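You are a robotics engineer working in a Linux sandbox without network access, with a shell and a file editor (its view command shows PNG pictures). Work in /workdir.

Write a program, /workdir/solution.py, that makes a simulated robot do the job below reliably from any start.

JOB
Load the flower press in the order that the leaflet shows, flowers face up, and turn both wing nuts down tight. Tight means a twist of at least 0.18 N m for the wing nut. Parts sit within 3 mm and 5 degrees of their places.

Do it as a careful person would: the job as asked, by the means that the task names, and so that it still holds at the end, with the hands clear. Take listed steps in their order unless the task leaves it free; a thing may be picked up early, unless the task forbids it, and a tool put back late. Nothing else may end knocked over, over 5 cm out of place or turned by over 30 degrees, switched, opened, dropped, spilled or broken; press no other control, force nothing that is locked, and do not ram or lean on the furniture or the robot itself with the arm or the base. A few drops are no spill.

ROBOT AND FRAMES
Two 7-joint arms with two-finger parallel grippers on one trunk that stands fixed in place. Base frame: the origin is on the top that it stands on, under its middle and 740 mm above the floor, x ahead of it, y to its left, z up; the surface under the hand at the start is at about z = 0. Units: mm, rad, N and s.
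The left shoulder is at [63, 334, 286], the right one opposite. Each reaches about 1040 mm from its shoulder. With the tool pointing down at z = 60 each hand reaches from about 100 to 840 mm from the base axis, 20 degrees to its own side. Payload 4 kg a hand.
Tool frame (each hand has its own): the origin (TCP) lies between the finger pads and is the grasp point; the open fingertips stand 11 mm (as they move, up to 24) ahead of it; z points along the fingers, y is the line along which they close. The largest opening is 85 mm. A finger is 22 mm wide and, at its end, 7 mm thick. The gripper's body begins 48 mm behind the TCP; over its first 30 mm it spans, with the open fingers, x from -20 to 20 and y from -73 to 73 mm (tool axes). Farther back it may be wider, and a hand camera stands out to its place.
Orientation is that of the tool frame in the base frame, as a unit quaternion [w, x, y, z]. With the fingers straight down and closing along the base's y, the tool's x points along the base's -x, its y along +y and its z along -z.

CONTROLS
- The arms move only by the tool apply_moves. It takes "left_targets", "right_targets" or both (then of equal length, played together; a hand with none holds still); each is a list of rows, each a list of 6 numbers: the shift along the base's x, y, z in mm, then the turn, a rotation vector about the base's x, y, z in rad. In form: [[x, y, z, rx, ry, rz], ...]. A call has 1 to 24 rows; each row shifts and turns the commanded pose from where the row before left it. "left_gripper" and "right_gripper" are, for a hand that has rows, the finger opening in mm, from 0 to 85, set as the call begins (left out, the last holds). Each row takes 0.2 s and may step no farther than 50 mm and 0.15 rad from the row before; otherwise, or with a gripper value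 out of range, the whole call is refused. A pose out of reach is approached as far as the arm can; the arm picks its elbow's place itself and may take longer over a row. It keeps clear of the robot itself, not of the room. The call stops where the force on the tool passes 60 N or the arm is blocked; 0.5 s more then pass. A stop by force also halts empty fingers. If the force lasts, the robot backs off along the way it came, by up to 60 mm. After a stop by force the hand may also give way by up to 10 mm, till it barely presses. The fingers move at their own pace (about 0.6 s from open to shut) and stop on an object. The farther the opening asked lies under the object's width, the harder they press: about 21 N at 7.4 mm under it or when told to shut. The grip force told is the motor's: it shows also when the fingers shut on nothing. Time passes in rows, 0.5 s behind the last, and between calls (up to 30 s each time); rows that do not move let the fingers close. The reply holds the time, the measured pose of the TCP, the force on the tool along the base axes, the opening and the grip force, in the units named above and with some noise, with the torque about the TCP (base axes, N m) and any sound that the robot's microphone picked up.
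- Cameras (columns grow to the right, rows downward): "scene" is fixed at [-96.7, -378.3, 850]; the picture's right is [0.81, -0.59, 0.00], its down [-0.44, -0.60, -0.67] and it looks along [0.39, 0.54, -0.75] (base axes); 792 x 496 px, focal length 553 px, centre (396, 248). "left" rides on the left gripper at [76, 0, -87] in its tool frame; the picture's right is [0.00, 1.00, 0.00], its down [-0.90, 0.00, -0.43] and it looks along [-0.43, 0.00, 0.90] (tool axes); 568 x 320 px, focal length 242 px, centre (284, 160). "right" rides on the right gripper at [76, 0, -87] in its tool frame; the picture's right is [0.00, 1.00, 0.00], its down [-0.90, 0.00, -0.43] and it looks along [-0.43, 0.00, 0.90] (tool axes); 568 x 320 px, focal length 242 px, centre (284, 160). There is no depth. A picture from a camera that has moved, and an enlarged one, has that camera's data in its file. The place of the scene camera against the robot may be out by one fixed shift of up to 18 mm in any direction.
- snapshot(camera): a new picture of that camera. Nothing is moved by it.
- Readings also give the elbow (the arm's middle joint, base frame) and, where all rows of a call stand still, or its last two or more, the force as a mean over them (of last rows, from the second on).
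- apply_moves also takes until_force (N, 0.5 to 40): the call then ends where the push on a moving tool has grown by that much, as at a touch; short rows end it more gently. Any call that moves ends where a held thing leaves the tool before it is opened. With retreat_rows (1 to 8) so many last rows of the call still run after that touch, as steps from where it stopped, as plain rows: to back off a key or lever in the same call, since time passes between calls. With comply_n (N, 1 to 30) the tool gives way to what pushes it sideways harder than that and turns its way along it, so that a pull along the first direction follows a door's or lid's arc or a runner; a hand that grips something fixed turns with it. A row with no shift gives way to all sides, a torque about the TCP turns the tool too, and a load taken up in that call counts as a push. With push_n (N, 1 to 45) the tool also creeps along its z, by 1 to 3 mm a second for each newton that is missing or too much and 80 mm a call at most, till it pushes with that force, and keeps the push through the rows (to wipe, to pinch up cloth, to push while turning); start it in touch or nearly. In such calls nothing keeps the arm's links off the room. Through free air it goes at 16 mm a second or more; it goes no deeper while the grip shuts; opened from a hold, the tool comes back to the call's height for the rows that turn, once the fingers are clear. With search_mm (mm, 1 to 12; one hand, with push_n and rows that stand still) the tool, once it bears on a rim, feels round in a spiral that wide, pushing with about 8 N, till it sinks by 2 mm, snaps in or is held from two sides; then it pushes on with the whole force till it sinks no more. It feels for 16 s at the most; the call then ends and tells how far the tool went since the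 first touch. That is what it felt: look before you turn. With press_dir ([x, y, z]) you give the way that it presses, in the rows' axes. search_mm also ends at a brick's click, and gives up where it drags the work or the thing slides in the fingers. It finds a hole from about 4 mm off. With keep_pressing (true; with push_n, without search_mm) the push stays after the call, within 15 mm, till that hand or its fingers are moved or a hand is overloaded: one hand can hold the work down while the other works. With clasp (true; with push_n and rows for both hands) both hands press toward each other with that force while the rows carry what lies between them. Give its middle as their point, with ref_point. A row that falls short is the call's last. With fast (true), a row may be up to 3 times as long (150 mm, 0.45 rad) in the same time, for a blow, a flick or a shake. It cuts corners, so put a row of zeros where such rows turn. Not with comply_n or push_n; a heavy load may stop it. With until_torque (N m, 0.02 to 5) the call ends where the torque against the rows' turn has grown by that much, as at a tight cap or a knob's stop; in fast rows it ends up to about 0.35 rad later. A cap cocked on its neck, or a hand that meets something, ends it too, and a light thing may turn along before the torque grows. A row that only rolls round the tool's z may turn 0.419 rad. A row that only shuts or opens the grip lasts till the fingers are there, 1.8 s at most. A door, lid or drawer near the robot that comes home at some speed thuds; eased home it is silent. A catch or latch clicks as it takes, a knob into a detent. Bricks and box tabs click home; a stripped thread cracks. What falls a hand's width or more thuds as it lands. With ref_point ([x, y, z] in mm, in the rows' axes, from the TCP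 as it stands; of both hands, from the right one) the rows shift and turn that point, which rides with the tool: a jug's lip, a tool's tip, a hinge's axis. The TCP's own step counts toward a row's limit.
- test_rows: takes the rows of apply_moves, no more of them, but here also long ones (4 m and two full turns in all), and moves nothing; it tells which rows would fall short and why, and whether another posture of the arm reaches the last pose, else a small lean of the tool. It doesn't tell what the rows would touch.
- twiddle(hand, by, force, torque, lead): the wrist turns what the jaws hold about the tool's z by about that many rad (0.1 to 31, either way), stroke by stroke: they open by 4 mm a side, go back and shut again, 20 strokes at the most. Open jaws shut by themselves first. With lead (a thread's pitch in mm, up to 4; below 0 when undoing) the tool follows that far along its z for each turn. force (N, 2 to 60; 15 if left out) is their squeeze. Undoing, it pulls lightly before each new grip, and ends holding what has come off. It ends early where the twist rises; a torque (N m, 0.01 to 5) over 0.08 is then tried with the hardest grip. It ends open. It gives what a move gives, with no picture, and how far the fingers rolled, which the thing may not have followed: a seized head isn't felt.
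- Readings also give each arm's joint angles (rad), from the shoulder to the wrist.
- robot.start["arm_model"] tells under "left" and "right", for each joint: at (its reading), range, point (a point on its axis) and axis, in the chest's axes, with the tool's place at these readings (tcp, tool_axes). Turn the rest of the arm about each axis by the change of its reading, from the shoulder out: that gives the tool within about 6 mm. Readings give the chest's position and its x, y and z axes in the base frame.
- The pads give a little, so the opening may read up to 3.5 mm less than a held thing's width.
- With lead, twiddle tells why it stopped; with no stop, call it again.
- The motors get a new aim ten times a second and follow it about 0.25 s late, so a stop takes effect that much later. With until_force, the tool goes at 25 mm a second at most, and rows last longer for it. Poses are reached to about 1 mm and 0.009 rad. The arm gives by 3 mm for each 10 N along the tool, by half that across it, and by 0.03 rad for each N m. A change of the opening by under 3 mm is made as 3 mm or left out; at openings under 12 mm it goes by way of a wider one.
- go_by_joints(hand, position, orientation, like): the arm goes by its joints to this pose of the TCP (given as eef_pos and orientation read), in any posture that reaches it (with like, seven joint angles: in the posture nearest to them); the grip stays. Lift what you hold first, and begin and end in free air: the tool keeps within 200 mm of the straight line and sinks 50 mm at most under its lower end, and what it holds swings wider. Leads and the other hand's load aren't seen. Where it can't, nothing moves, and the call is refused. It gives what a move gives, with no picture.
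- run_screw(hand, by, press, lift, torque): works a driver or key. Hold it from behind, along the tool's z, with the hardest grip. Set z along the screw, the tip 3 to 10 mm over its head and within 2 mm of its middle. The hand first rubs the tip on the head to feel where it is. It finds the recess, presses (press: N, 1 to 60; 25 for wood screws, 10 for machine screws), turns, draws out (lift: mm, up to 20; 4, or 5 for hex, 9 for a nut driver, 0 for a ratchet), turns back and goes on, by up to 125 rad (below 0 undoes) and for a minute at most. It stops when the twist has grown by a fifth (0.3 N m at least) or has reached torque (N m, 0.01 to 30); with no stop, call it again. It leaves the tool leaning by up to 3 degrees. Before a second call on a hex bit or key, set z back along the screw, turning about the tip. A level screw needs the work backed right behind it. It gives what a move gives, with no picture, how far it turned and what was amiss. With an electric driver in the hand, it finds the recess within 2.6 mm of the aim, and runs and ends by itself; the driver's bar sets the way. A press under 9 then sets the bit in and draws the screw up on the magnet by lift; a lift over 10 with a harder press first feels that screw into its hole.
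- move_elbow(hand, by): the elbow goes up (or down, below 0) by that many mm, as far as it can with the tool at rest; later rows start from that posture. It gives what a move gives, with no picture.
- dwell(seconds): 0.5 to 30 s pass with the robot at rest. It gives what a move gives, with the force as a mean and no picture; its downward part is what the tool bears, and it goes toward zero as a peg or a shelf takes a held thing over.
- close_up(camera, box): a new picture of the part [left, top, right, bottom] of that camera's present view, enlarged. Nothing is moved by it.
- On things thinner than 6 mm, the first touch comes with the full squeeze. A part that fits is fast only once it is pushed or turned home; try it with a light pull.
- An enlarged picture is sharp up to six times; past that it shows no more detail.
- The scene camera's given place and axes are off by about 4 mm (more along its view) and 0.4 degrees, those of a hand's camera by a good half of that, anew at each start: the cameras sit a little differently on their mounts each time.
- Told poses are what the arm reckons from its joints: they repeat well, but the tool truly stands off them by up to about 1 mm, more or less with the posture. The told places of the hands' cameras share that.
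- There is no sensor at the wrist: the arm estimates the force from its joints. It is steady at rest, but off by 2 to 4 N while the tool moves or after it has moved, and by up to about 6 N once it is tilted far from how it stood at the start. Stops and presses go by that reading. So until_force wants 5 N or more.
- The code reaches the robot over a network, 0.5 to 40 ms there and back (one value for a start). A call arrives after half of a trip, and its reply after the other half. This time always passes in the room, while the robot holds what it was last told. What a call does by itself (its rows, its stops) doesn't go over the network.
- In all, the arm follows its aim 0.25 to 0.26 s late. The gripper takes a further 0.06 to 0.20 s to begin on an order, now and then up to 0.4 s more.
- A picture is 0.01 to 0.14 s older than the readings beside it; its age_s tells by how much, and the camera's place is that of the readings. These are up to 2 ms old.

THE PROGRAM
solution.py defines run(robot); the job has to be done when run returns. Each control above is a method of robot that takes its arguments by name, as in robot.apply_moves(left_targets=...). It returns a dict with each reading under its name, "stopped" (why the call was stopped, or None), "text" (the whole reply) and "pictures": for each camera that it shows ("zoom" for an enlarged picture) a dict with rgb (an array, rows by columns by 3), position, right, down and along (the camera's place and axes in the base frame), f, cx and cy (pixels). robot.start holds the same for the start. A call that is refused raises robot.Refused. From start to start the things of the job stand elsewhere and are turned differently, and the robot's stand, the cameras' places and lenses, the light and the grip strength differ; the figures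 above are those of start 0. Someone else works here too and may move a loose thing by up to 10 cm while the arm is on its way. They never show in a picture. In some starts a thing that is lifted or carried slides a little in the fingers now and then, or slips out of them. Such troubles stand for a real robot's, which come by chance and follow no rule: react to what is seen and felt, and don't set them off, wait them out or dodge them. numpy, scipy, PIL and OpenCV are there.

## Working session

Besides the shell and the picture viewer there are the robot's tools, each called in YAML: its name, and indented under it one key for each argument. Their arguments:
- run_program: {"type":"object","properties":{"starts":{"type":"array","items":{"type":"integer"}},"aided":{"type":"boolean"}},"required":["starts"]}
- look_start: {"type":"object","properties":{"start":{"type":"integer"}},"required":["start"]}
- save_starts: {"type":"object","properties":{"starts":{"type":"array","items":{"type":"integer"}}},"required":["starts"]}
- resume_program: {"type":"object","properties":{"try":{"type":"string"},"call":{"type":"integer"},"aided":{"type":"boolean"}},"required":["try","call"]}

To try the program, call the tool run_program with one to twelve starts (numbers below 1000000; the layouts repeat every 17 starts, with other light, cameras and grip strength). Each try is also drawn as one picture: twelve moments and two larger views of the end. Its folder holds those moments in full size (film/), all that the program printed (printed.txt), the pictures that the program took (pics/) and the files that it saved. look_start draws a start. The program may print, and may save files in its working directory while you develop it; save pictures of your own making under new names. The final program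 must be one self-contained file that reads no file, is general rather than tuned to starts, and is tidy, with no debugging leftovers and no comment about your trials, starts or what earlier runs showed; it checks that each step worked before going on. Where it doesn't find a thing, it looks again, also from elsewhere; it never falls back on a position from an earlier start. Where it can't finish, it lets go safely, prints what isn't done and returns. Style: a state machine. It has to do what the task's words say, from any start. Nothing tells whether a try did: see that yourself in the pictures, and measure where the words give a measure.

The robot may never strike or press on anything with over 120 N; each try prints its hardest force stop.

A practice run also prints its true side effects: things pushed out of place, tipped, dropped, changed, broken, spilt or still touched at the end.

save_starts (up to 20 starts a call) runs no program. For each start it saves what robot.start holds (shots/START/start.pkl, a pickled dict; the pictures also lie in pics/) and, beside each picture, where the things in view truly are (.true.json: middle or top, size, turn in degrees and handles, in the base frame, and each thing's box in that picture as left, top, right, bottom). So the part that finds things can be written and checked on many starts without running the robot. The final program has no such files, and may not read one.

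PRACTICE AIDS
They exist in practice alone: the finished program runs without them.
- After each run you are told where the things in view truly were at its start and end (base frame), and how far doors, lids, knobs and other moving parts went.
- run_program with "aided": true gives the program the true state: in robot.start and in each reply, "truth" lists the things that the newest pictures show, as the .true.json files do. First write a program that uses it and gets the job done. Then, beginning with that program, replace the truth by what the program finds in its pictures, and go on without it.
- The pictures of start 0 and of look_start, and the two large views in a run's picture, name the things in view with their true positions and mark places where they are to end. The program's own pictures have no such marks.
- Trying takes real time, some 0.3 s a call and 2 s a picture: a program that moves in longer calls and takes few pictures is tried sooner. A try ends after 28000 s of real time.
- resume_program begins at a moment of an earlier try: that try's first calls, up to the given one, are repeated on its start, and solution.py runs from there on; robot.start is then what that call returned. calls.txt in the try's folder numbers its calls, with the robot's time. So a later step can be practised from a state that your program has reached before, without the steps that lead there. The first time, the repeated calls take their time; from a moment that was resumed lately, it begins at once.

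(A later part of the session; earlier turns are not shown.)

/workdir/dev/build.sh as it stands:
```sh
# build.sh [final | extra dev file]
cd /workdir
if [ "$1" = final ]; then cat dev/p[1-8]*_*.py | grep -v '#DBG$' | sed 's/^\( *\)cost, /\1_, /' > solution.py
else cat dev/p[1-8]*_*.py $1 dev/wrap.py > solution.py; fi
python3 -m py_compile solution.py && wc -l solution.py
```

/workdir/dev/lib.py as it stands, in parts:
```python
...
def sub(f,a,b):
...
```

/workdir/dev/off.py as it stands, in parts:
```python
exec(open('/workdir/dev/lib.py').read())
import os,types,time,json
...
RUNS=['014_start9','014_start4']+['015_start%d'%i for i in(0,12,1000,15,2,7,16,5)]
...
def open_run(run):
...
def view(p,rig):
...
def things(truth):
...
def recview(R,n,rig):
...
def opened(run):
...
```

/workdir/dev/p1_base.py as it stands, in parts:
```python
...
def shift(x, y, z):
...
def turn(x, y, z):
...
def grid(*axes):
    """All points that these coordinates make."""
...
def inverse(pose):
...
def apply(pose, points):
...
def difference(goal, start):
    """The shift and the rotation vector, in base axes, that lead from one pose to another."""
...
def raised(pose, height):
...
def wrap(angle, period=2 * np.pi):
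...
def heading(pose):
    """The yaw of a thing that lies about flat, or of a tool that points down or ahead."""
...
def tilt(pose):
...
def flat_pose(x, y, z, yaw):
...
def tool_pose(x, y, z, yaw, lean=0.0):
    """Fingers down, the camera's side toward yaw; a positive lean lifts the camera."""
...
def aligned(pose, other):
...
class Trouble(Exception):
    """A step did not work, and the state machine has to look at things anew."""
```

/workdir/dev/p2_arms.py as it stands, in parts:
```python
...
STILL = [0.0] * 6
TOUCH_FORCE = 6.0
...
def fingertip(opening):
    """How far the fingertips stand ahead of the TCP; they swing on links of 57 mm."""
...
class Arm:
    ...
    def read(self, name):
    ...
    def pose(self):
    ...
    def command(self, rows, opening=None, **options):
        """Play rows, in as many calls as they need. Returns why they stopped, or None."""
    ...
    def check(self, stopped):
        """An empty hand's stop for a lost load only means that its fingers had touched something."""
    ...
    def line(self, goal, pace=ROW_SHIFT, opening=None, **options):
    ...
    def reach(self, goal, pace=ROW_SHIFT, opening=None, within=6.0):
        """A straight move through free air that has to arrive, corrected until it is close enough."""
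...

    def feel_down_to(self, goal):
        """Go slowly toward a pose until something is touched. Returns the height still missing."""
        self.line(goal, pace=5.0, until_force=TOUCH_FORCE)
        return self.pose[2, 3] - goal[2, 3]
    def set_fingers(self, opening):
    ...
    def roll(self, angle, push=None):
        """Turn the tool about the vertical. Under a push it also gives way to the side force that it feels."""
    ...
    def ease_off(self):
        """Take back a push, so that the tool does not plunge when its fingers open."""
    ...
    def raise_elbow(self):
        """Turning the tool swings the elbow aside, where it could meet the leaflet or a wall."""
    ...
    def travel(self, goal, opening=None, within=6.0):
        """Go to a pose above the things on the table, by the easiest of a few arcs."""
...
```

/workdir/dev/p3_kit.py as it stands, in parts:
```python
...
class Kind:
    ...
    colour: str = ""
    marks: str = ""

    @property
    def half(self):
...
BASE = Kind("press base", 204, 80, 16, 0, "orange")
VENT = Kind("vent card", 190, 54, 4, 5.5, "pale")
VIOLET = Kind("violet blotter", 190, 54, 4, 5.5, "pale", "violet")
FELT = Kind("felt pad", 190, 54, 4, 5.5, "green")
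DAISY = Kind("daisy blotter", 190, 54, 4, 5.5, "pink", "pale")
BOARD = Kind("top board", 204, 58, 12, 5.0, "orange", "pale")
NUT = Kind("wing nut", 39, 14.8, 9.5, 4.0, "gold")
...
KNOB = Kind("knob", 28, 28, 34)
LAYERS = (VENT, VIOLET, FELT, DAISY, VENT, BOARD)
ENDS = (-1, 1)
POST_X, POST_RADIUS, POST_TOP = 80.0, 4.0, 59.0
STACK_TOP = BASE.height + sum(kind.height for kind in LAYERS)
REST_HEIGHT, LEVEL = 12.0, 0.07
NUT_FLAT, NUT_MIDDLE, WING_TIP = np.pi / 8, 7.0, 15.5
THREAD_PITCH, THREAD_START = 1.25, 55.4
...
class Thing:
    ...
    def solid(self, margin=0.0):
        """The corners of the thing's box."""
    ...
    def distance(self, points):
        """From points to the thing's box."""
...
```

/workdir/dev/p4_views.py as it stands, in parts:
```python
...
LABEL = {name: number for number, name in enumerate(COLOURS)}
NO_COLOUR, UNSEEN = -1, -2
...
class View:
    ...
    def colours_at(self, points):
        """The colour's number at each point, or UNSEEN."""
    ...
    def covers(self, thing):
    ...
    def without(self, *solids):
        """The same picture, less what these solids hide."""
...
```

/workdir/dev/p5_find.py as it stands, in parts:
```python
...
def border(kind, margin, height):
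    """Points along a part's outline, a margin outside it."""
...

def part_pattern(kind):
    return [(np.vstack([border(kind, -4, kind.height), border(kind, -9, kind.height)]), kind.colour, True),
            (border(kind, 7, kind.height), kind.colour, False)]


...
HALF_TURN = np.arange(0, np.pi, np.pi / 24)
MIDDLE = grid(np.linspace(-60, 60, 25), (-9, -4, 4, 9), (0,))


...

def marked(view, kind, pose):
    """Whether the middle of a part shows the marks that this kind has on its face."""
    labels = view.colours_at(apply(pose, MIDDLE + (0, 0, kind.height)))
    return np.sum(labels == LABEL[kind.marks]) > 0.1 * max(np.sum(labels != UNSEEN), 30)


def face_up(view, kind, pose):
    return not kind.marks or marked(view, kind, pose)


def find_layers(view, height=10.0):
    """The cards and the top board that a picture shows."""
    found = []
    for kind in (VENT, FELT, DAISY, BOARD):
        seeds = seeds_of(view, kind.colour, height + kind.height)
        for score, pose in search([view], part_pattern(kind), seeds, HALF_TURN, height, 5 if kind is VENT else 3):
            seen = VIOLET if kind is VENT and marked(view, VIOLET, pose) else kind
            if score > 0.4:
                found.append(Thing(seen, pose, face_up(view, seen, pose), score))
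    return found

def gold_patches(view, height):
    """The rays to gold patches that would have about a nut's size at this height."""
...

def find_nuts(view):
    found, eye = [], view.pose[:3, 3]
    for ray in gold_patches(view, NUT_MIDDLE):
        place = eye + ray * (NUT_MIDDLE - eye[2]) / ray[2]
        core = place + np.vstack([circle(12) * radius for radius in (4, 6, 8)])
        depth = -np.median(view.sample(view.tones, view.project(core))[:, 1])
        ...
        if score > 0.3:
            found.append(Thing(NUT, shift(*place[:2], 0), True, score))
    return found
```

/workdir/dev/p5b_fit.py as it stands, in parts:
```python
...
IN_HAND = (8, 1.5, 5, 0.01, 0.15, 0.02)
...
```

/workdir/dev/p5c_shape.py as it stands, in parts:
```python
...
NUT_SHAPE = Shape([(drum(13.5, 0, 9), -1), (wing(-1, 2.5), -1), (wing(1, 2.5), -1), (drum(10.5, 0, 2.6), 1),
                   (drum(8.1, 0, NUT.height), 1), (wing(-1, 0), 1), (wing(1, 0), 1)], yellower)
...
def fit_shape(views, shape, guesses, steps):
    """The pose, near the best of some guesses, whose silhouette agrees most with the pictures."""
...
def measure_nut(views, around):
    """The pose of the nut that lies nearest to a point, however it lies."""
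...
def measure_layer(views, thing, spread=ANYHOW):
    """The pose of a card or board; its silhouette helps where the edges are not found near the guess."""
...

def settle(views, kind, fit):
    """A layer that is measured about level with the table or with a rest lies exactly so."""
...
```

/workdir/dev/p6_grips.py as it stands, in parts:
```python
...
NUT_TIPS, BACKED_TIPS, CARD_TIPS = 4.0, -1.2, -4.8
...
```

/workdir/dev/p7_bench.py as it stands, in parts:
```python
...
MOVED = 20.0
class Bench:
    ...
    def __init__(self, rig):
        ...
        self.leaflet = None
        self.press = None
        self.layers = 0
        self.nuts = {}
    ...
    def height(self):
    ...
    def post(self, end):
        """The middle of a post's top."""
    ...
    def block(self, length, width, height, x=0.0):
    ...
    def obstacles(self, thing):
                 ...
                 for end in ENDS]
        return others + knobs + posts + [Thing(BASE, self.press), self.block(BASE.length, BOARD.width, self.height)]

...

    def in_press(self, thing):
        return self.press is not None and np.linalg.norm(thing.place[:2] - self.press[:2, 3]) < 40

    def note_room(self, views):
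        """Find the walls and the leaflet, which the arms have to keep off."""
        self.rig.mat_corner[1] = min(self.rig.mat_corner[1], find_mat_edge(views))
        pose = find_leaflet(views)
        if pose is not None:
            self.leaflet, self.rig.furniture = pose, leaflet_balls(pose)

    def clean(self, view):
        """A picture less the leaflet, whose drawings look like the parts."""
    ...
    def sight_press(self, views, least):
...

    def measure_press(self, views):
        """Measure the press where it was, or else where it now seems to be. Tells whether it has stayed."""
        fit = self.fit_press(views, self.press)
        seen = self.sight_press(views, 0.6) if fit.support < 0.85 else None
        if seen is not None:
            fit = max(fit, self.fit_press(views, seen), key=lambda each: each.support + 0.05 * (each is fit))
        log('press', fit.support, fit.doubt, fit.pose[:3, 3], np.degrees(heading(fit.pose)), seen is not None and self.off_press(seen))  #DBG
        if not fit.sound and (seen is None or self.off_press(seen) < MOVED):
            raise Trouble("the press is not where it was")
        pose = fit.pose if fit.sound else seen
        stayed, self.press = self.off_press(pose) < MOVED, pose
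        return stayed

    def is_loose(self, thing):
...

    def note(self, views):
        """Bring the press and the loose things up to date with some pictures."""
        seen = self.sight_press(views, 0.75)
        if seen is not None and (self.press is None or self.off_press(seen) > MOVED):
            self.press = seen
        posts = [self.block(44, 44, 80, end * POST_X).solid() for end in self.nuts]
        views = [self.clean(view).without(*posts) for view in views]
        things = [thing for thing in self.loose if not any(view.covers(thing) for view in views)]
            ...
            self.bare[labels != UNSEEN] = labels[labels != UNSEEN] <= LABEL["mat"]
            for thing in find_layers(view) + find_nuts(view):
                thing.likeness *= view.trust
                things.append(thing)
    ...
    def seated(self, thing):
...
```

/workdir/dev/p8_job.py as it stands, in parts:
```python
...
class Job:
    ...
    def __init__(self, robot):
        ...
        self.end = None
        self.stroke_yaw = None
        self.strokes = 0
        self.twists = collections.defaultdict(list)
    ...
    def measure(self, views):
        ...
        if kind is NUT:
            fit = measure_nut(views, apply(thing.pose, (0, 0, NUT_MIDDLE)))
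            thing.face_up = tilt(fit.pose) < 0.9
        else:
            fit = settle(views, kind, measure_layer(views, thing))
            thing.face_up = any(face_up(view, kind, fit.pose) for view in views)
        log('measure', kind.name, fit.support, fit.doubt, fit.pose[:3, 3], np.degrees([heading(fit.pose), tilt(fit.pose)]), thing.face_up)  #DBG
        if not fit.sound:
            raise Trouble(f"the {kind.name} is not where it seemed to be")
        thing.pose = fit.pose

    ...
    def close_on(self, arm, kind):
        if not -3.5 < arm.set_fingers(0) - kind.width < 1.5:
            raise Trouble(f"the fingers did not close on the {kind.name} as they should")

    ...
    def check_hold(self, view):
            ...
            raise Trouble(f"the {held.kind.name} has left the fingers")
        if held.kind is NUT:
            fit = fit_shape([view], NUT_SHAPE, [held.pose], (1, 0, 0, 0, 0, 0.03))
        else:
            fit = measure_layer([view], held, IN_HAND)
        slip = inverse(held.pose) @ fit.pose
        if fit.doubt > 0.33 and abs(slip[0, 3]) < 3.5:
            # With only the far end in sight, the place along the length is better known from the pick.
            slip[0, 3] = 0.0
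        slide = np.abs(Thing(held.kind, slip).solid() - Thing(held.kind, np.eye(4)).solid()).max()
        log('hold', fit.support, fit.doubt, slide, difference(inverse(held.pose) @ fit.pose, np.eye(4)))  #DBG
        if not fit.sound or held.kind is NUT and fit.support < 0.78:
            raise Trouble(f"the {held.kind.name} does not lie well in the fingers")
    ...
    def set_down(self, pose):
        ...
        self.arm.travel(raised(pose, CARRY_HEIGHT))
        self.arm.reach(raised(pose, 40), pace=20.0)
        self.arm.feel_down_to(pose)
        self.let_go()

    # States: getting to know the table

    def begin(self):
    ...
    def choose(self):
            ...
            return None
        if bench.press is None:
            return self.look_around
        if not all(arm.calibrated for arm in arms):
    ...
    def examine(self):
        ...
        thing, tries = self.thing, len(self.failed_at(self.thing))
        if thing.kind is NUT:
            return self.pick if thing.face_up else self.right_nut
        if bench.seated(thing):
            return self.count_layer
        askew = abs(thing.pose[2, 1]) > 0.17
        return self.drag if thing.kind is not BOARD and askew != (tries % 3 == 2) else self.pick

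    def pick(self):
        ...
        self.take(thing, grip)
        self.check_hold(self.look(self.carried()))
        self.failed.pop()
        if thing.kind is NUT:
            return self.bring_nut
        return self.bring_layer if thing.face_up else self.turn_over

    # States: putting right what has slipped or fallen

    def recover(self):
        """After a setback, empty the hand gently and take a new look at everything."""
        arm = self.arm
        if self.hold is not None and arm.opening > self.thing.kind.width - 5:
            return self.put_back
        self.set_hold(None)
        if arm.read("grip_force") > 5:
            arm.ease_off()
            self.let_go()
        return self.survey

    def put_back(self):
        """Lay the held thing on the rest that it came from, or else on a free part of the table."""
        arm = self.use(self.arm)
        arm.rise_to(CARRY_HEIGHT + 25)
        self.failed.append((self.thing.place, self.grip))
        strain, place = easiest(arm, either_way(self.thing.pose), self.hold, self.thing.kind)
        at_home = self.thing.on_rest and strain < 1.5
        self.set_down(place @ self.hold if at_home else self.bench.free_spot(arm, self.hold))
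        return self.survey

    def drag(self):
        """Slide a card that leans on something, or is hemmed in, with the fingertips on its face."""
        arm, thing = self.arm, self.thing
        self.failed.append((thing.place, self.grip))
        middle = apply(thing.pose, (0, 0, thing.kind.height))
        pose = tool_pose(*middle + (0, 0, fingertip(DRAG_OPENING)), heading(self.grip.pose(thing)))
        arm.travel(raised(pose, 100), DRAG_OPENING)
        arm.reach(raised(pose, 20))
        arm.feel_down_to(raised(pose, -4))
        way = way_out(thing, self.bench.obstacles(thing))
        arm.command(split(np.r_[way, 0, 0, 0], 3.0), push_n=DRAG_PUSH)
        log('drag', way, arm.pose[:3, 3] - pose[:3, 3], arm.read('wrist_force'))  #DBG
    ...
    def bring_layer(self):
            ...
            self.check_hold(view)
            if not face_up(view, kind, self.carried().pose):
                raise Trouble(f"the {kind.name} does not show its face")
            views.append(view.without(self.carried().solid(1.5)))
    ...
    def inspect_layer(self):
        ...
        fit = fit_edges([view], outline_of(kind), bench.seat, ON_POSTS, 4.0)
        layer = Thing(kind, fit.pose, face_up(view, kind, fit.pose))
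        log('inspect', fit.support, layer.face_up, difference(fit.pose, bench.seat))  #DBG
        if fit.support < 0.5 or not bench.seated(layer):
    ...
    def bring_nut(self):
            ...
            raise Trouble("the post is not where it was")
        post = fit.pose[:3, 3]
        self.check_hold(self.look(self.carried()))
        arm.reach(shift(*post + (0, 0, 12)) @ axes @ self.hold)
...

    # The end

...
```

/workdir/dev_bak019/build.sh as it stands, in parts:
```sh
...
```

View /workdir/w/a.png

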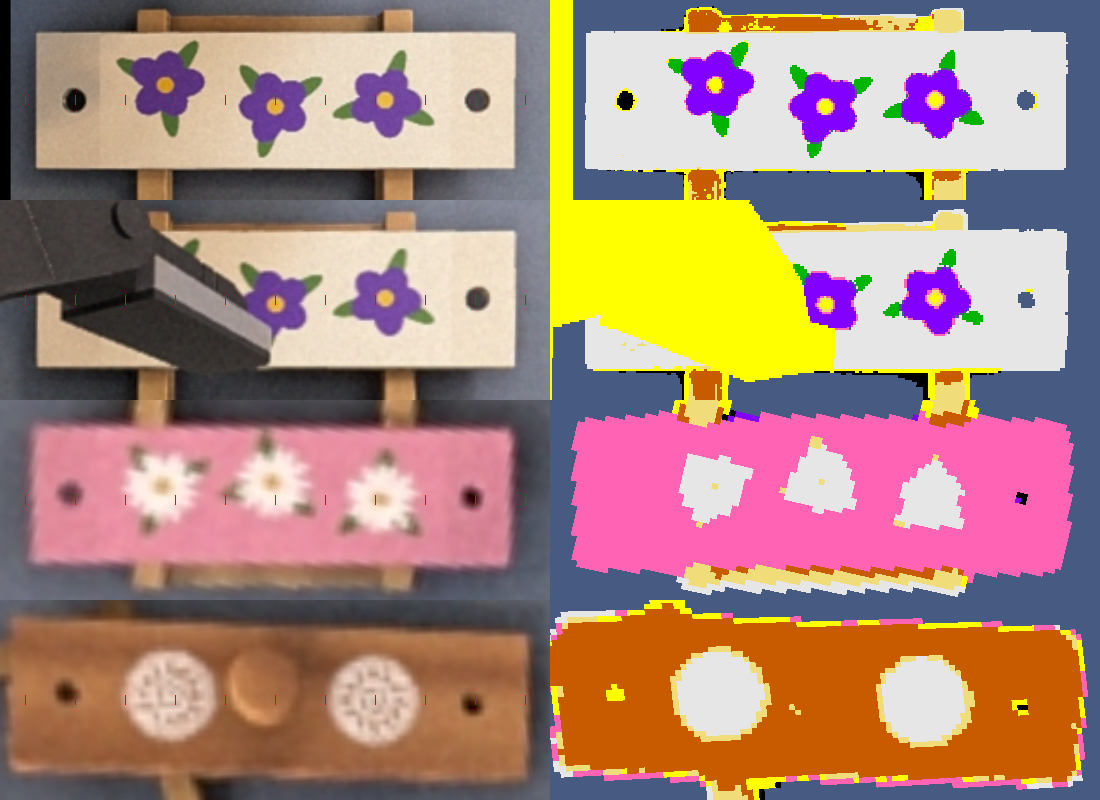

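```bash
cd /workdir && cp -r dev dev_bak020 && python3 - <<'E'
exec(open('dev/lib.py').read())
sub('p3','''    marks: str = ""
''','''    marks: str = ""
    spots: tuple = ()
''')
sub('p3','"pale", "violet")','"pale", "violet", (-44, 0, 44))')
sub('p3','"pink", "pale")','"pink", "pale", (-44, 0, 44))')
sub('p3','"orange", "pale")','"orange", "pale", (-41, 41))')
sub('p5','''def part_pattern(kind):
    return [(np.vstack([border(kind, -4, kind.height), border(kind, -9, kind.height)]), kind.colour, True),
            (border(kind, 7, kind.height), kind.colour, False)]
''','''def petals(kind):
    """Points on each of the flowers, or doilies, that a layer has on its face."""
    return np.array([grid(np.add(x, (-8, -6, 6, 8)), (-2, 0, 2), (kind.height,)) for x in kind.spots])


def part_pattern(kind):
    """Only its flowers tell the violet blotter from a vent card, and only doilies the top board from the base."""
    pattern = [(np.vstack([border(kind, -4, kind.height), border(kind, -9, kind.height)]), kind.colour, True),
               (border(kind, 7, kind.height), kind.colour, False)]
    if kind is VIOLET:
        pattern.append((np.vstack(petals(VIOLET)), VIOLET.marks, True))
    if kind is BASE:
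        pattern.append((np.vstack(petals(BOARD)), BOARD.marks, False))
    return pattern
''')
sub('p5','''MIDDLE = grid(np.linspace(-60, 60, 25), (-9, -4, 4, 9), (0,))
''','')
sub('p5','''def marked(view, kind, pose):
    """Whether the middle of a part shows the marks that this kind has on its face."""
    labels = view.colours_at(apply(pose, MIDDLE + (0, 0, kind.height)))
    return np.sum(labels == LABEL[kind.marks]) > 0.1 * max(np.sum(labels != UNSEEN), 30)


def face_up(view, kind, pose):
    return not kind.marks or marked(view, kind, pose)
''','''def face_shown(views, kind, pose):
    """Of the flowers that a layer at this pose would show, the share that the pictures do show."""
    if not kind.spots:
        return 1.0
    spots = [spot[spot != UNSEEN] for view in views for spot in view.colours_at(apply(pose, petals(kind)))]
    return np.mean([np.mean(spot == LABEL[kind.marks]) > 0.2 for spot in spots if len(spot) > 8] or 0.0)
''')
sub('p5','''    for kind in (VENT, FELT, DAISY, BOARD):
''','''    for kind in dict.fromkeys(LAYERS):
''')
sub('p5','''            seen = VIOLET if kind is VENT and marked(view, VIOLET, pose) else kind
            if score > 0.4:
                found.append(Thing(seen, pose, face_up(view, seen, pose), score))
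''','''            if score > 0.4 and not (kind is VENT and face_shown([view], VIOLET, pose)):
                found.append(Thing(kind, pose, face_shown([view], kind, pose) > 0, score))
''')
sub('p5','''def find_nuts(view):
    found, eye = [], view.pose[:3, 3]
    for ray in gold_patches(view, NUT_MIDDLE):
        place = eye + ray * (NUT_MIDDLE - eye[2]) / ray[2]
''','''def find_nuts(view, height=0.0):
    """The wing nuts that a picture shows, taken to stand at this height."""
    found, eye = [], view.pose[:3, 3]
    for ray in gold_patches(view, height + NUT_MIDDLE):
        place = eye + ray * (height + NUT_MIDDLE - eye[2]) / ray[2]
''')
sub('p5','shift(*place[:2], 0), True','shift(*place[:2], height), True')
E
cat > dev/t10.py <<'E'
exec(open('/workdir/dev/off.py').read())
import collections
res=collections.defaultdict(list)
for run in RUNS:
    S,rig=open_run(run)
    for p in S[::3]:
        v=view(p,rig); T=things(v.truth)
        if not T: continue
        F=find_layers(v)
        for t in T:
            if t.kind.spots and t.tilt<5 and t.place[2]<14 and v.covers(t):
                f=[x for x in F if x.kind is t.kind and np.linalg.norm((x.place-t.place)[:2])<30]
                res[t.kind.name,p['cam']=='scene'].append((max([x.likeness for x in f],default=0),face_shown([v],t.kind,f[0].pose) if f else -1))
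        for x in F:
            if x.kind is VIOLET and not any(t.kind is VIOLET and np.linalg.norm((x.place-t.place)[:2])<60 for t in T): res['false violet',0].append((x.likeness,x.place[0]))
for k,a in res.items():
    a=np.array(a); print(k,len(a),'score',np.percentile(a[:,0],[0,5,25,50,100]),'shown',np.percentile(a[:,1],[0,5,25,50,100]))
R,rig=opened('020_start0')
for n in (133,134,135,138,142,144):
    if R[n][0]!='snapshot': continue
    v=recview(R,n,rig); print(n,[(t.kind.name[:4],t.place[:2].round(),round(np.degrees(heading(t.pose))),round(t.likeness,2)) for t in find_layers(v) if t.kind.colour=='pale' and t.place[0]<230], face_shown([v],VIOLET,flat_pose(192.1,173.4,17,np.radians(133.5))))
E
time python3 dev/t10.py
```

```text
('violet blotter', False) 15 score [0.82 0.84 0.9  0.93 1.  ] shown [1. 1. 1. 1. 1.]
('daisy blotter', False) 14 score [0.98 0.98 1.   1.   1.  ] shown [1. 1. 1. 1. 1.]
('top board', False) 6 score [0.93 0.94 0.96 0.97 1.  ] shown [1. 1. 1. 1. 1.]
('daisy blotter', True) 2 score [0.98 0.98 0.98 0.98 0.98] shown [1. 1. 1. 1. 1.]
133 [('vent', array([205., 176.]), 134, np.float64(0.89)), ('vent', array([220., 499.]), 123, np.float64(0.74)), ('viol', array([184., 243.]), 115, np.float64(0.48))] 0.0
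134 [('vent', array([192., 162.]), 137, np.float64(0.7))] 0.3333333333333333
135 [('vent', array([195., 182.]), 132, np.float64(0.93)), ('vent', array([224., 151.]), 131, np.float64(0.62)), ('vent', array([154., 185.]), 154, np.float64(0.47))] 0.0
142 [('vent', array([224., 148.]), 134, np.float64(0.71))] 0.0
144 [('vent', array([221., 141.]), 132, np.float64(0.71)), ('viol', array([166., 238.]), 106, np.float64(0.7))] 0.3333333333333333
real	1m14.646s
user	1m11.101s
sys	0m3.732s
```

```bash
cd /workdir && python3 - <<'E'
exec(open('dev/lib.py').read())
sub('p7','''    def in_press(self, thing):
        return self.press is not None and np.linalg.norm(thing.place[:2] - self.press[:2, 3]) < 40
''','''    def in_press(self, thing):
        """Whether a rough sighting may be of a layer on the stack."""
        if self.press is None or thing.kind is NUT:
            return False
        offset = inverse(self.press) @ aligned(thing.pose, self.press)
        return abs(offset[0, 3]) < 60 and abs(offset[1, 3]) < 38 and abs(heading(offset)) < 0.25

    def post_under(self, nut):
        """The end whose post a nut sits on, or None."""
        return next((end for end in ENDS if np.all(np.abs(self.post(end) - nut.place) < (7, 7, 16))), None)
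''')
sub('p7','''    def measure_press(self, views):
        """Measure the press where it was, or else where it now seems to be. Tells whether it has stayed."""
        fit = self.fit_press(views, self.press)
        seen = self.sight_press(views, 0.6) if fit.support < 0.85 else None
        if seen is not None:
            fit = max(fit, self.fit_press(views, seen), key=lambda each: each.support + 0.05 * (each is fit))
        log('press', fit.support, fit.doubt, fit.pose[:3, 3], np.degrees(heading(fit.pose)), seen is not None and self.off_press(seen))  #DBG
        if not fit.sound and (seen is None or self.off_press(seen) < MOVED):
            raise Trouble("the press is not where it was")
        pose = fit.pose if fit.sound else seen
        stayed, self.press = self.off_press(pose) < MOVED, pose
        return stayed
''','''    def press_gone(self, views):
        """Whether a hand's camera shows bare mat where the press was."""
        points = apply(self.press, border(BASE, -8, BASE.height))
        return any(np.sum(view.colours_at(points) == LABEL["mat"]) > 3 for view in views if view.arm)

    def measure_press(self, views):
        """Measure the press where it was, or else where it now seems to be. Tells whether it has stayed."""
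        fit, gone = self.fit_press(views, self.press), self.press_gone(views)
        seen = self.sight_press(views, 0.6) if gone or fit.support < 0.85 else None
        if seen is not None and (gone or self.off_press(seen) < 3 * MOVED):
            fit = max(fit, self.fit_press(views, seen), key=lambda each: each.support + 0.05 * (each is fit))
        log('press', fit.support, fit.doubt, fit.pose[:3, 3], np.degrees(heading(fit.pose)), seen is not None and self.off_press(seen), gone)  #DBG
        if gone and not fit.sound and seen is None:
            self.press_known = False
            raise Trouble("the press is not where it was")
        pose = fit.pose if fit.sound else seen if gone else self.press
        stayed, self.press = self.off_press(pose) < MOVED, pose
        return stayed
''')
sub('p7','''        self.press = None
        self.layers''','''        self.press, self.press_known = None, False
        self.layers''')
sub('p7','''        seen = self.sight_press(views, 0.75)
        if seen is not None and (self.press is None or self.off_press(seen) > MOVED):
            self.press = seen
        posts = [self.block(44, 44, 80, end * POST_X).solid() for end in self.nuts]
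''','''        if not self.press_known or self.press_gone(views):
            seen = self.sight_press(views, 0.75)
            log('sight press', self.press_known, seen is not None and seen[:3, 3])  #DBG
            if seen is not None:
                self.press, self.press_known = seen, True
        posts = [self.block(44, 44, 80, end * POST_X).solid() for end in self.nuts]
''')
sub('p7','''            for thing in find_layers(view) + find_nuts(view):
''','''            for thing in find_layers(view) + self.sight_nuts(view):
''')
sub('p7','''    def note(self, views):''','''    def sight_nuts(self, view):
        """The wing nuts on the table and, once the top board is on, those that lie on it."""
        if self.top is not BOARD:
            return find_nuts(view)
        stack = self.block(BOARD.length, BOARD.width, POST_TOP + NUT_MIDDLE)
        on_top = [nut for nut in find_nuts(view, STACK_TOP + 4) if stack.distance(nut.place) < 8]
        return on_top + find_nuts(view.without(stack.solid()))

    def note(self, views):''')
sub('p8','''        if bench.press is None:
''','''        if not bench.press_known:
''')
sub('p8','''            if not fit.sound:
                raise Trouble("the pictures of the base do not agree")''','''            if not fit.sound:
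                bench.press_known = False
                raise Trouble("the pictures of the base do not agree")''')
# nut measures
sub('p5c','''def settle(views, kind, fit):''','''def settle_nut(views, fit):
    """A nut that is measured about upright on the table stands exactly so."""
    if tilt(fit.pose) > 0.35 or abs(fit.pose[2, 3]) > 6:
        return fit
    guesses = [flat_pose(*fit.pose[:2, 3] + step, 0, heading(fit.pose)) for step in grid(*[(-2, 0, 2)] * 2)]
    return fit_shape(views, NUT_SHAPE, guesses, (1, 1, 0, 0, 0, 0.06))


def settle_layer(views, kind, fit):''')
sub('p8','''            fit = measure_nut(views, apply(thing.pose, (0, 0, NUT_MIDDLE)))
''','''            fit = settle_nut(views, measure_nut(views, apply(thing.pose, (0, 0, NUT_MIDDLE))))
''')
sub('p8','''            fit = settle(views, kind, measure_layer(views, thing))
            thing.face_up = any(face_up(view, kind, fit.pose) for view in views)
''','''            fit = settle_layer(views, kind, measure_layer(views, thing))
            share = face_shown(views, kind, fit.pose)
            thing.face_up = share > 0.5
            fit.support *= not 0.2 < share < 0.65
''')
sub('p8','''            if not face_up(view, kind, self.carried().pose):
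''','''            if not face_shown([view], kind, self.carried().pose):
''')
sub('p8','face_up(view, kind, fit.pose))\n        log(\'inspect\'','face_shown([view], kind, fit.pose) > 0.65)\n        log(\'inspect\'')
E
sed -n '/def take/,/def carried/p' dev/p8_job.py >/dev/null; grep -n "NUT_TIPS" dev/p*.py
```

```text
dev/p6_grips.py:8:NUT_TIPS, BACKED_TIPS, CARD_TIPS = 4.0, -1.2, -4.8
dev/p6_grips.py:23:        lowest = NUT_TIPS if kind is NUT else BACKED_TIPS if kind is BOARD or thing.backed else CARD_TIPS
dev/p8_job.py:487:        arm.reach(tool_pose(*nut.place + (0, 0, NUT_TIPS + fingertip(NUT.width)), heading(arm.pose)), within=2.5)
dev/p8_job.py:505:        pose = tool_pose(*nut.place + (0, 0, NUT_TIPS + fingertip(NUT.width)), yaw)
```

```bash
cd /workdir && python3 - <<'E'
exec(open('dev/lib.py').read())
import re
sub('p6','''NUT_TIPS, BACKED_TIPS, CARD_TIPS = 4.0, -1.2, -4.8
WINGS_CLEAR = 47.0''','''NUT_TIPS, BACKED_TIPS, CARD_TIPS = 5.0, -1.2, -4.8

# Openings of the fingers that pass a nut's wings, and that pass its hub but not its flange.
WINGS_CLEAR, HUB_CLEAR = 47.0, 18.3''')
sub('p3','NUT_FLAT, NUT_MIDDLE, WING_TIP = np.pi / 8, 7.0, 15.5','NUT_FLAT, FLANGE_TOP, NUT_MIDDLE, WING_TIP = np.pi / 8, 2.4, 7.0, 15.5')
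sub('p2','''    def feel_down_to(self, goal):
        """Go slowly toward a pose until something is touched. Returns the height still missing."""
        self.line(goal, pace=5.0, until_force=TOUCH_FORCE)''','''    def feel_down_to(self, goal, pace=5.0):
        """Go slowly toward a pose until something is touched. Returns the height still missing."""
        self.line(goal, pace, until_force=TOUCH_FORCE)''')
sub('p7','''        return others + knobs + posts''','''        knobs += [Thing(KNOB, raised(self.seat, -BOARD.height))] * (self.top is BOARD)
        return others + knobs + posts''')
sub('p8','''        if not -3.5 < arm.set_fingers(0) - kind.width < 1.5:
''','''        """Grip a thing. At a nut the fingers first feel down to its flange, so that they hold all of its hub."""
        if kind is NUT:
            arm.set_fingers(HUB_CLEAR)
            z0 = arm.pose[2, 3]  #DBG
            arm.feel_down_to(raised(arm.pose, -9), pace=2.0)
            log('flange', z0, arm.pose[2, 3], arm.opening, arm.read('wrist_force'))  #DBG
        if not -3.5 < arm.set_fingers(0) - kind.width < 1.8:
''')
sub('p8','''        if held.kind is NUT:
            fit = fit_shape([view], NUT_SHAPE, [held.pose], (1, 0, 0, 0, 0, 0.03))
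        else:
            fit = measure_layer([view], held, IN_HAND)
''','''        if held.kind is NUT:
            fit = fit_shape([view], NUT_SHAPE, [held.pose], (1, 0.5, 0, 0, 0, 0.03))
            log('nut hold', fit.support, inverse(self.arm.pose) @ fit.pose[:, 3])  #DBG
            if fit.support < 0.72:
                # Before wood the brass shows too faintly; the opening alone tells that the hub is held.
                return 0.0
        else:
            fit = measure_layer([view], held, IN_HAND)
''')
sub('p8','''        if not fit.sound or held.kind is NUT and fit.support < 0.78:''','''        if not fit.sound:''')
sub('p8','''        self.arm.reach(raised(pose, 40), pace=20.0)
        self.arm.feel_down_to(pose)''','''        self.arm.feel_down_to(raised(pose, -1))''')
sub('p8','''        if thing.kind is NUT:
            return self.pick if thing.face_up else self.right_nut
''','''        if thing.kind is NUT and thing.face_up and bench.post_under(thing):
            self.note_nut(bench.post_under(thing))
            return self.return_to_nut
        if thing.kind is NUT:
            return self.pick if thing.face_up else self.right_nut
''')
sub('p8','''        if self.hold is not None and arm.opening > self.thing.kind.width - 5:''','''        if self.hold is not None and arm.opening > 2:''')
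sub('p8','''    # States: getting to know the table
''','''    def note_nut(self, end):
        """A nut is, or is about to be, on a post. It may have caught the thread, so it must not be lifted."""
        self.set_hold(None)
        self.bench.nuts[end] = False
        self.end, self.nut_height, self.strokes = end, THREAD_START, 0
        self.twists.clear()

    def tool_at_nut(self, place, yaw):
        return tool_pose(*place[:2], self.nut_height + NUT_TIPS + fingertip(NUT.width), yaw)

    # States: getting to know the table
''')
sub('p8','''        self.stroke_yaw = None
''','''        self.nut_height = None
        self.stroke_yaw = None
''')
s=open('dev/p8_job.py').read()
a=s.index("        post = fit.pose[:3, 3]\n"); b=s.index("    # The end")
s=s[:a]+'''        self.check_hold(self.look(self.carried()))
        arm.reach(shift(*fit.pose[:2, 3], POST_TOP + 9) @ axes @ self.hold, within=0.5)
        return self.set_nut

    def set_nut(self):
        """Lower the nut onto the post, and feel round for it if it does not sink."""
        arm, hold = self.arm, self.hold
        if arm.opening < NUT.width - 5:
            raise Trouble("the wing nut has slid in the fingers")
        self.note_nut(self.end)
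        arm.feel_down_to(raised(arm.pose, THREAD_START + hold[2, 3] - arm.pose[2, 3]))
        log('nut down', (arm.pose @ inverse(hold))[:3, 3], arm.read('wrist_force'))  #DBG
        for search in ({}, {"search_mm": 3.0}):
            if arm.pose[2, 3] - hold[2, 3] > THREAD_START + 1.6 and arm.opening > NUT.width - 5:
                arm.command([STILL] * 4, push_n=START_PUSH, **search)
                log('searched', search, (arm.pose @ inverse(hold))[:3, 3])  #DBG
        if abs(arm.pose[2, 3] - hold[2, 3] - THREAD_START) > 2.2 or arm.opening < NUT.width - 5:
            raise Trouble("the wing nut may not be on its post")
        return self.turn_nut

    def turn_nut(self):
        """One clockwise stroke. The nut is tight once the twist has grown amply, or takes the press along."""
        arm, bench, twists = self.arm, self.bench, self.twists[self.arm]
        push = HOLDING_PUSH if self.strokes else START_PUSH
        arm.check(arm.command([STILL] * 4, push_n=push, keep_pressing=True))
        bench.measure_press([self.look()])
        resting_yaw, tight = heading(bench.press), False
        low = self.strokes > 10 or self.nut_height < STACK_TOP + 1.8
        remaining = np.pi + wrap(heading(arm.pose) - self.stroke_yaw)
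        n0 = len(twists)  #DBG
        while remaining > 0.03 and not tight:
            step = min(remaining, FINE_STEP if low else COARSE_STEP)
            arm.roll(-step, push)
            remaining -= step
            twists.append(arm.read("moment")[2])
            growth = np.mean(twists[-3:]) - np.median(twists)
            low = low or twists[-1] - np.median(twists) > AMPLE_TWIST
            if low and (growth > SOME_TWIST or len(twists) < 12 or remaining <= 0.03):
                bench.measure_press([self.look()])
                tight = growth > AMPLE_TWIST or wrap(resting_yaw - heading(bench.press)) > PRESS_FOLLOWS
        log('stroke', self.strokes, np.array(twists[n0:]), 'turned', wrap(resting_yaw - heading(bench.press)), 'F', arm.read('wrist_force'), arm.opening, arm.pose[:3, 3], 'base', np.median(twists), 'h', self.nut_height)  #DBG
        self.nut_height -= 0.4 * THREAD_PITCH
        self.strokes += 1
        place = arm.pose[:2, 3]
        arm.ease_off()
        arm.set_fingers(WINGS_CLEAR)
        arm.reach(self.tool_at_nut(place, heading(arm.pose)), within=2.5)
        if tight or self.strokes == MOST_STROKES:
            return self.count_nut if tight and self.nut_height < STACK_TOP + 2.5 else self.abandon_nut
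        return self.regrip_nut

    def regrip_nut(self):
        """Roll back with open fingers; the nut, seen from both sides, is then taken by its hub."""
        arm = self.arm
        nut = Thing(NUT, shift(*arm.pose[:2, 3], self.nut_height))
        views = [self.look(nut)]
        for _ in range(2):
            arm.roll(np.pi / 2)
            arm.raise_elbow()
        views.append(self.look(nut))
        fit = fit_shape(views, NUT_SHAPE, [nut.pose @ turn(0, 0, yaw) for yaw in HALF_TURN], (1, 1, 1, 0, 0, 0.06))
        log('regrip', self.strokes, fit.support, fit.pose[:3, 3], difference(fit.pose, nut.pose)[:3])  #DBG
        if fit.support < 0.65:
            if self.strokes < 2:
                del self.bench.nuts[self.end]
            raise Trouble("no wing nut is seen on the post")
        yaw = self.stroke_yaw + wrap(heading(fit.pose) - NUT_FLAT - self.stroke_yaw + 1.2, np.pi) - 1.2
        pose = self.tool_at_nut(fit.pose[:2, 3], yaw)
        arm.reach(raised(pose, max(arm.pose[2, 3] - pose[2, 3], 0)), opening=WINGS_CLEAR)
        arm.reach(pose, pace=8.0, within=0.7)
        self.close_on(arm, NUT)
        self.nut_height = min(self.nut_height, arm.pose[2, 3] - fingertip(NUT.width) - FLANGE_TOP + 0.5)
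        return self.turn_nut

    def return_to_nut(self):
        """After a setback, go back to the nut that is on its post but not tight."""
        bench = self.bench
        plans = [(self.plan_stroke(arm, [self.end]), arm) for arm in self.rig.arms.values()]
        (_, self.stroke_yaw, _), arm = min(plans, key=lambda plan: plan[0][0] - 0.5 * bool(self.twists[plan[1]]))
        self.use(arm).travel(tool_pose(*bench.post(self.end) + (0, 0, 100), self.stroke_yaw - np.pi), WINGS_CLEAR)
        if not bench.measure_press([self.look()]):
            return self.return_to_nut
        arm.reach(tool_pose(*bench.post(self.end) + (0, 0, 55), self.stroke_yaw - np.pi))
        return self.regrip_nut

    def count_nut(self):
        self.arm.reach(raised(self.arm.pose, 45), pace=15.0)
        print("A wing nut is tight.")
        self.bench.nuts[self.end] = True
        self.failed.clear()
        return self.choose

    def abandon_nut(self):
        print("Giving up: a wing nut does not come down tight on the top board.")
        return None

'''+s[b:]
open('dev/p8_job.py','w').write(s)
E
sh dev/build.sh && python3 dev/fake.py 2>&1 | tail -5; cat dev/drop.py dev/wrap.py
```

```text
2046 solution.py
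   0    0 sight press False [301.11 -20.16   0.  ]
   0    0 survey [301.11 -20.16   0.  ] ('felt', [375.0, 295.0], 1.0, True) ('top ', [495.0, -245.0], 1.0, True) ('vent', [409.0, -274.0], 1.0, True) ('dais', [324.0, -295.0], 1.0, True) ('vent', [290.0, 258.0], 0.85, True) ('viol', [209.0, 219.0], 0.85, True) ('wing', [168.0, 122.0], 0.85, True) ('wing', [149.0, -73.0], 0.85, True)
   0    0 choose vent card [ 408.6  -274.27   10.  ] True 0.51 right 0 0 0 68
   0    0 measure vent card 0.99 0.41 [ 407.25 -274.11   15.72] [103.56   0.28] True
   0    0 choose wing nut [167.69 121.83   0.  ] True 0.85 right 0 2.75 0 40


# dev only: make carried things fall at a random place near the press
_bring = {'bring_layer': Job.bring_layer, 'bring_nut': Job.bring_nut}
DROPPED = collections.Counter()
def _dropper(name):
    def state(self):
        key = self.bench.layers, len(self.bench.nuts)
        if key[0] in DROP_AT and DROPPED[key] < 1:
            DROPPED[key] += 1
            rng = np.random.default_rng(int(abs(self.rig.robot.start['left_eef_pos'][0] * 10)) + key[0] + key[1])
            for _ in range(30):
                above = self.bench.press @ flat_pose(rng.uniform(-50, 50), rng.uniform(-90, 90), 96, rng.uniform(-.4, .4))
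                s, above = easiest(self.arm, either_way(above), self.hold, self.thing.kind)
                if s < 0.7: break
            self.arm.travel(above @ self.hold, within=ROUGHLY)
            log('DROP', self.thing.kind.name, (inverse(self.bench.press) @ above)[:3, 3])
            self.arm.set_fingers(80)
            raise Trouble('dropped on purpose') if not self.set_hold(None) else None
        return _bring[name](self)
    state.__name__ = name
    return state
DROP_AT = (0, 1, 2, 3, 4)
Job.bring_layer, Job.bring_nut = _dropper('bring_layer'), _dropper('bring_nut')


import builtins, pickle, time, traceback
np.set_printoptions(precision=2, suppress=True, linewidth=250)
LOG = []; REC = []; NOW = {'clock': 0, 'n': 0, 't0': time.time()}
def log(*a):
    a = ['%.2f' % x if isinstance(x, (float, np.floating)) else str(x) for x in a]
    LOG.append('%4d %4.0f ' % (NOW['n'], NOW['clock']) + ' '.join(a))
def print(*a):
    log('PRINT', *a)
    if not str(a[0]).startswith(('The ', 'A wing')) or 'loaded' in a[0]:
        NOW['p'] = NOW.get('p', 0) + 1
        if NOW['p'] < 5 or not a[0].startswith('Setback'): builtins.print('%.0f' % NOW['clock'], str(a[0])[:90])
def slim(r):
    r = dict(r); r['pictures'] = {k: dict(p, rgb=cv2.imencode('.png', np.asarray(p['rgb']))[1]) for k, p in r.get('pictures', {}).items()}
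    return r
class Spy:
    def __init__(s, robot): s.robot = robot; s.start = robot.start; s.Refused = robot.Refused; REC.append(('start', {}, slim(robot.start)))
    def __getattr__(s, name):
        def call(**k):
            NOW['n'] += 1
            try: r = getattr(s.robot, name)(**k)
            except s.Refused as e: REC.append((name, k, str(e))); log('REFUSED', name, e); raise
            REC.append((name, k, slim(r))); NOW['clock'] = r.get('clock', NOW['clock'])
            if r.get('stopped'): log('STOP', name, r['stopped'][:150])
            for l in r['text'].split('\n'):
                if 'sound' in l or 'microphone' in l or 'heard' in l: log('SOUND', l[:150])
            return r
        return call
_run = run
def run(robot):
    try: _run(Spy(robot))
    except Exception: t = traceback.format_exc(); log(t); builtins.print(t[-700:])
    log('wall %.0f' % (time.time() - NOW['t0']))
    open('log.txt', 'w').write('\n'.join(LOG) + '\n'); pickle.dump(REC, open('rec.pkl', 'wb'))
```

```bash
cd /workdir && python3 - <<'E'
exec(open('dev/lib.py').read())
sub('p8','''        if thing.kind is NUT and thing.face_up and bench.post_under(thing):
            self.note_nut(bench.post_under(thing))
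            return self.return_to_nut
''','''        if thing.kind is NUT and (end := bench.post_under(thing)):
            if end not in bench.nuts:
                self.note_nut(end)
            return self.survey
''')
sub('p8','''        if bench.seated(thing):
            return self.count_layer
''','''        if bench.seated(thing):
            return self.count_layer
        if bench.layers and bench.seated(Thing(thing.kind, thing.pose)):
            raise Trouble("that is only the card on top of the stack")
''')
E
sh dev/build.sh
```

```text
2049 solution.py
```

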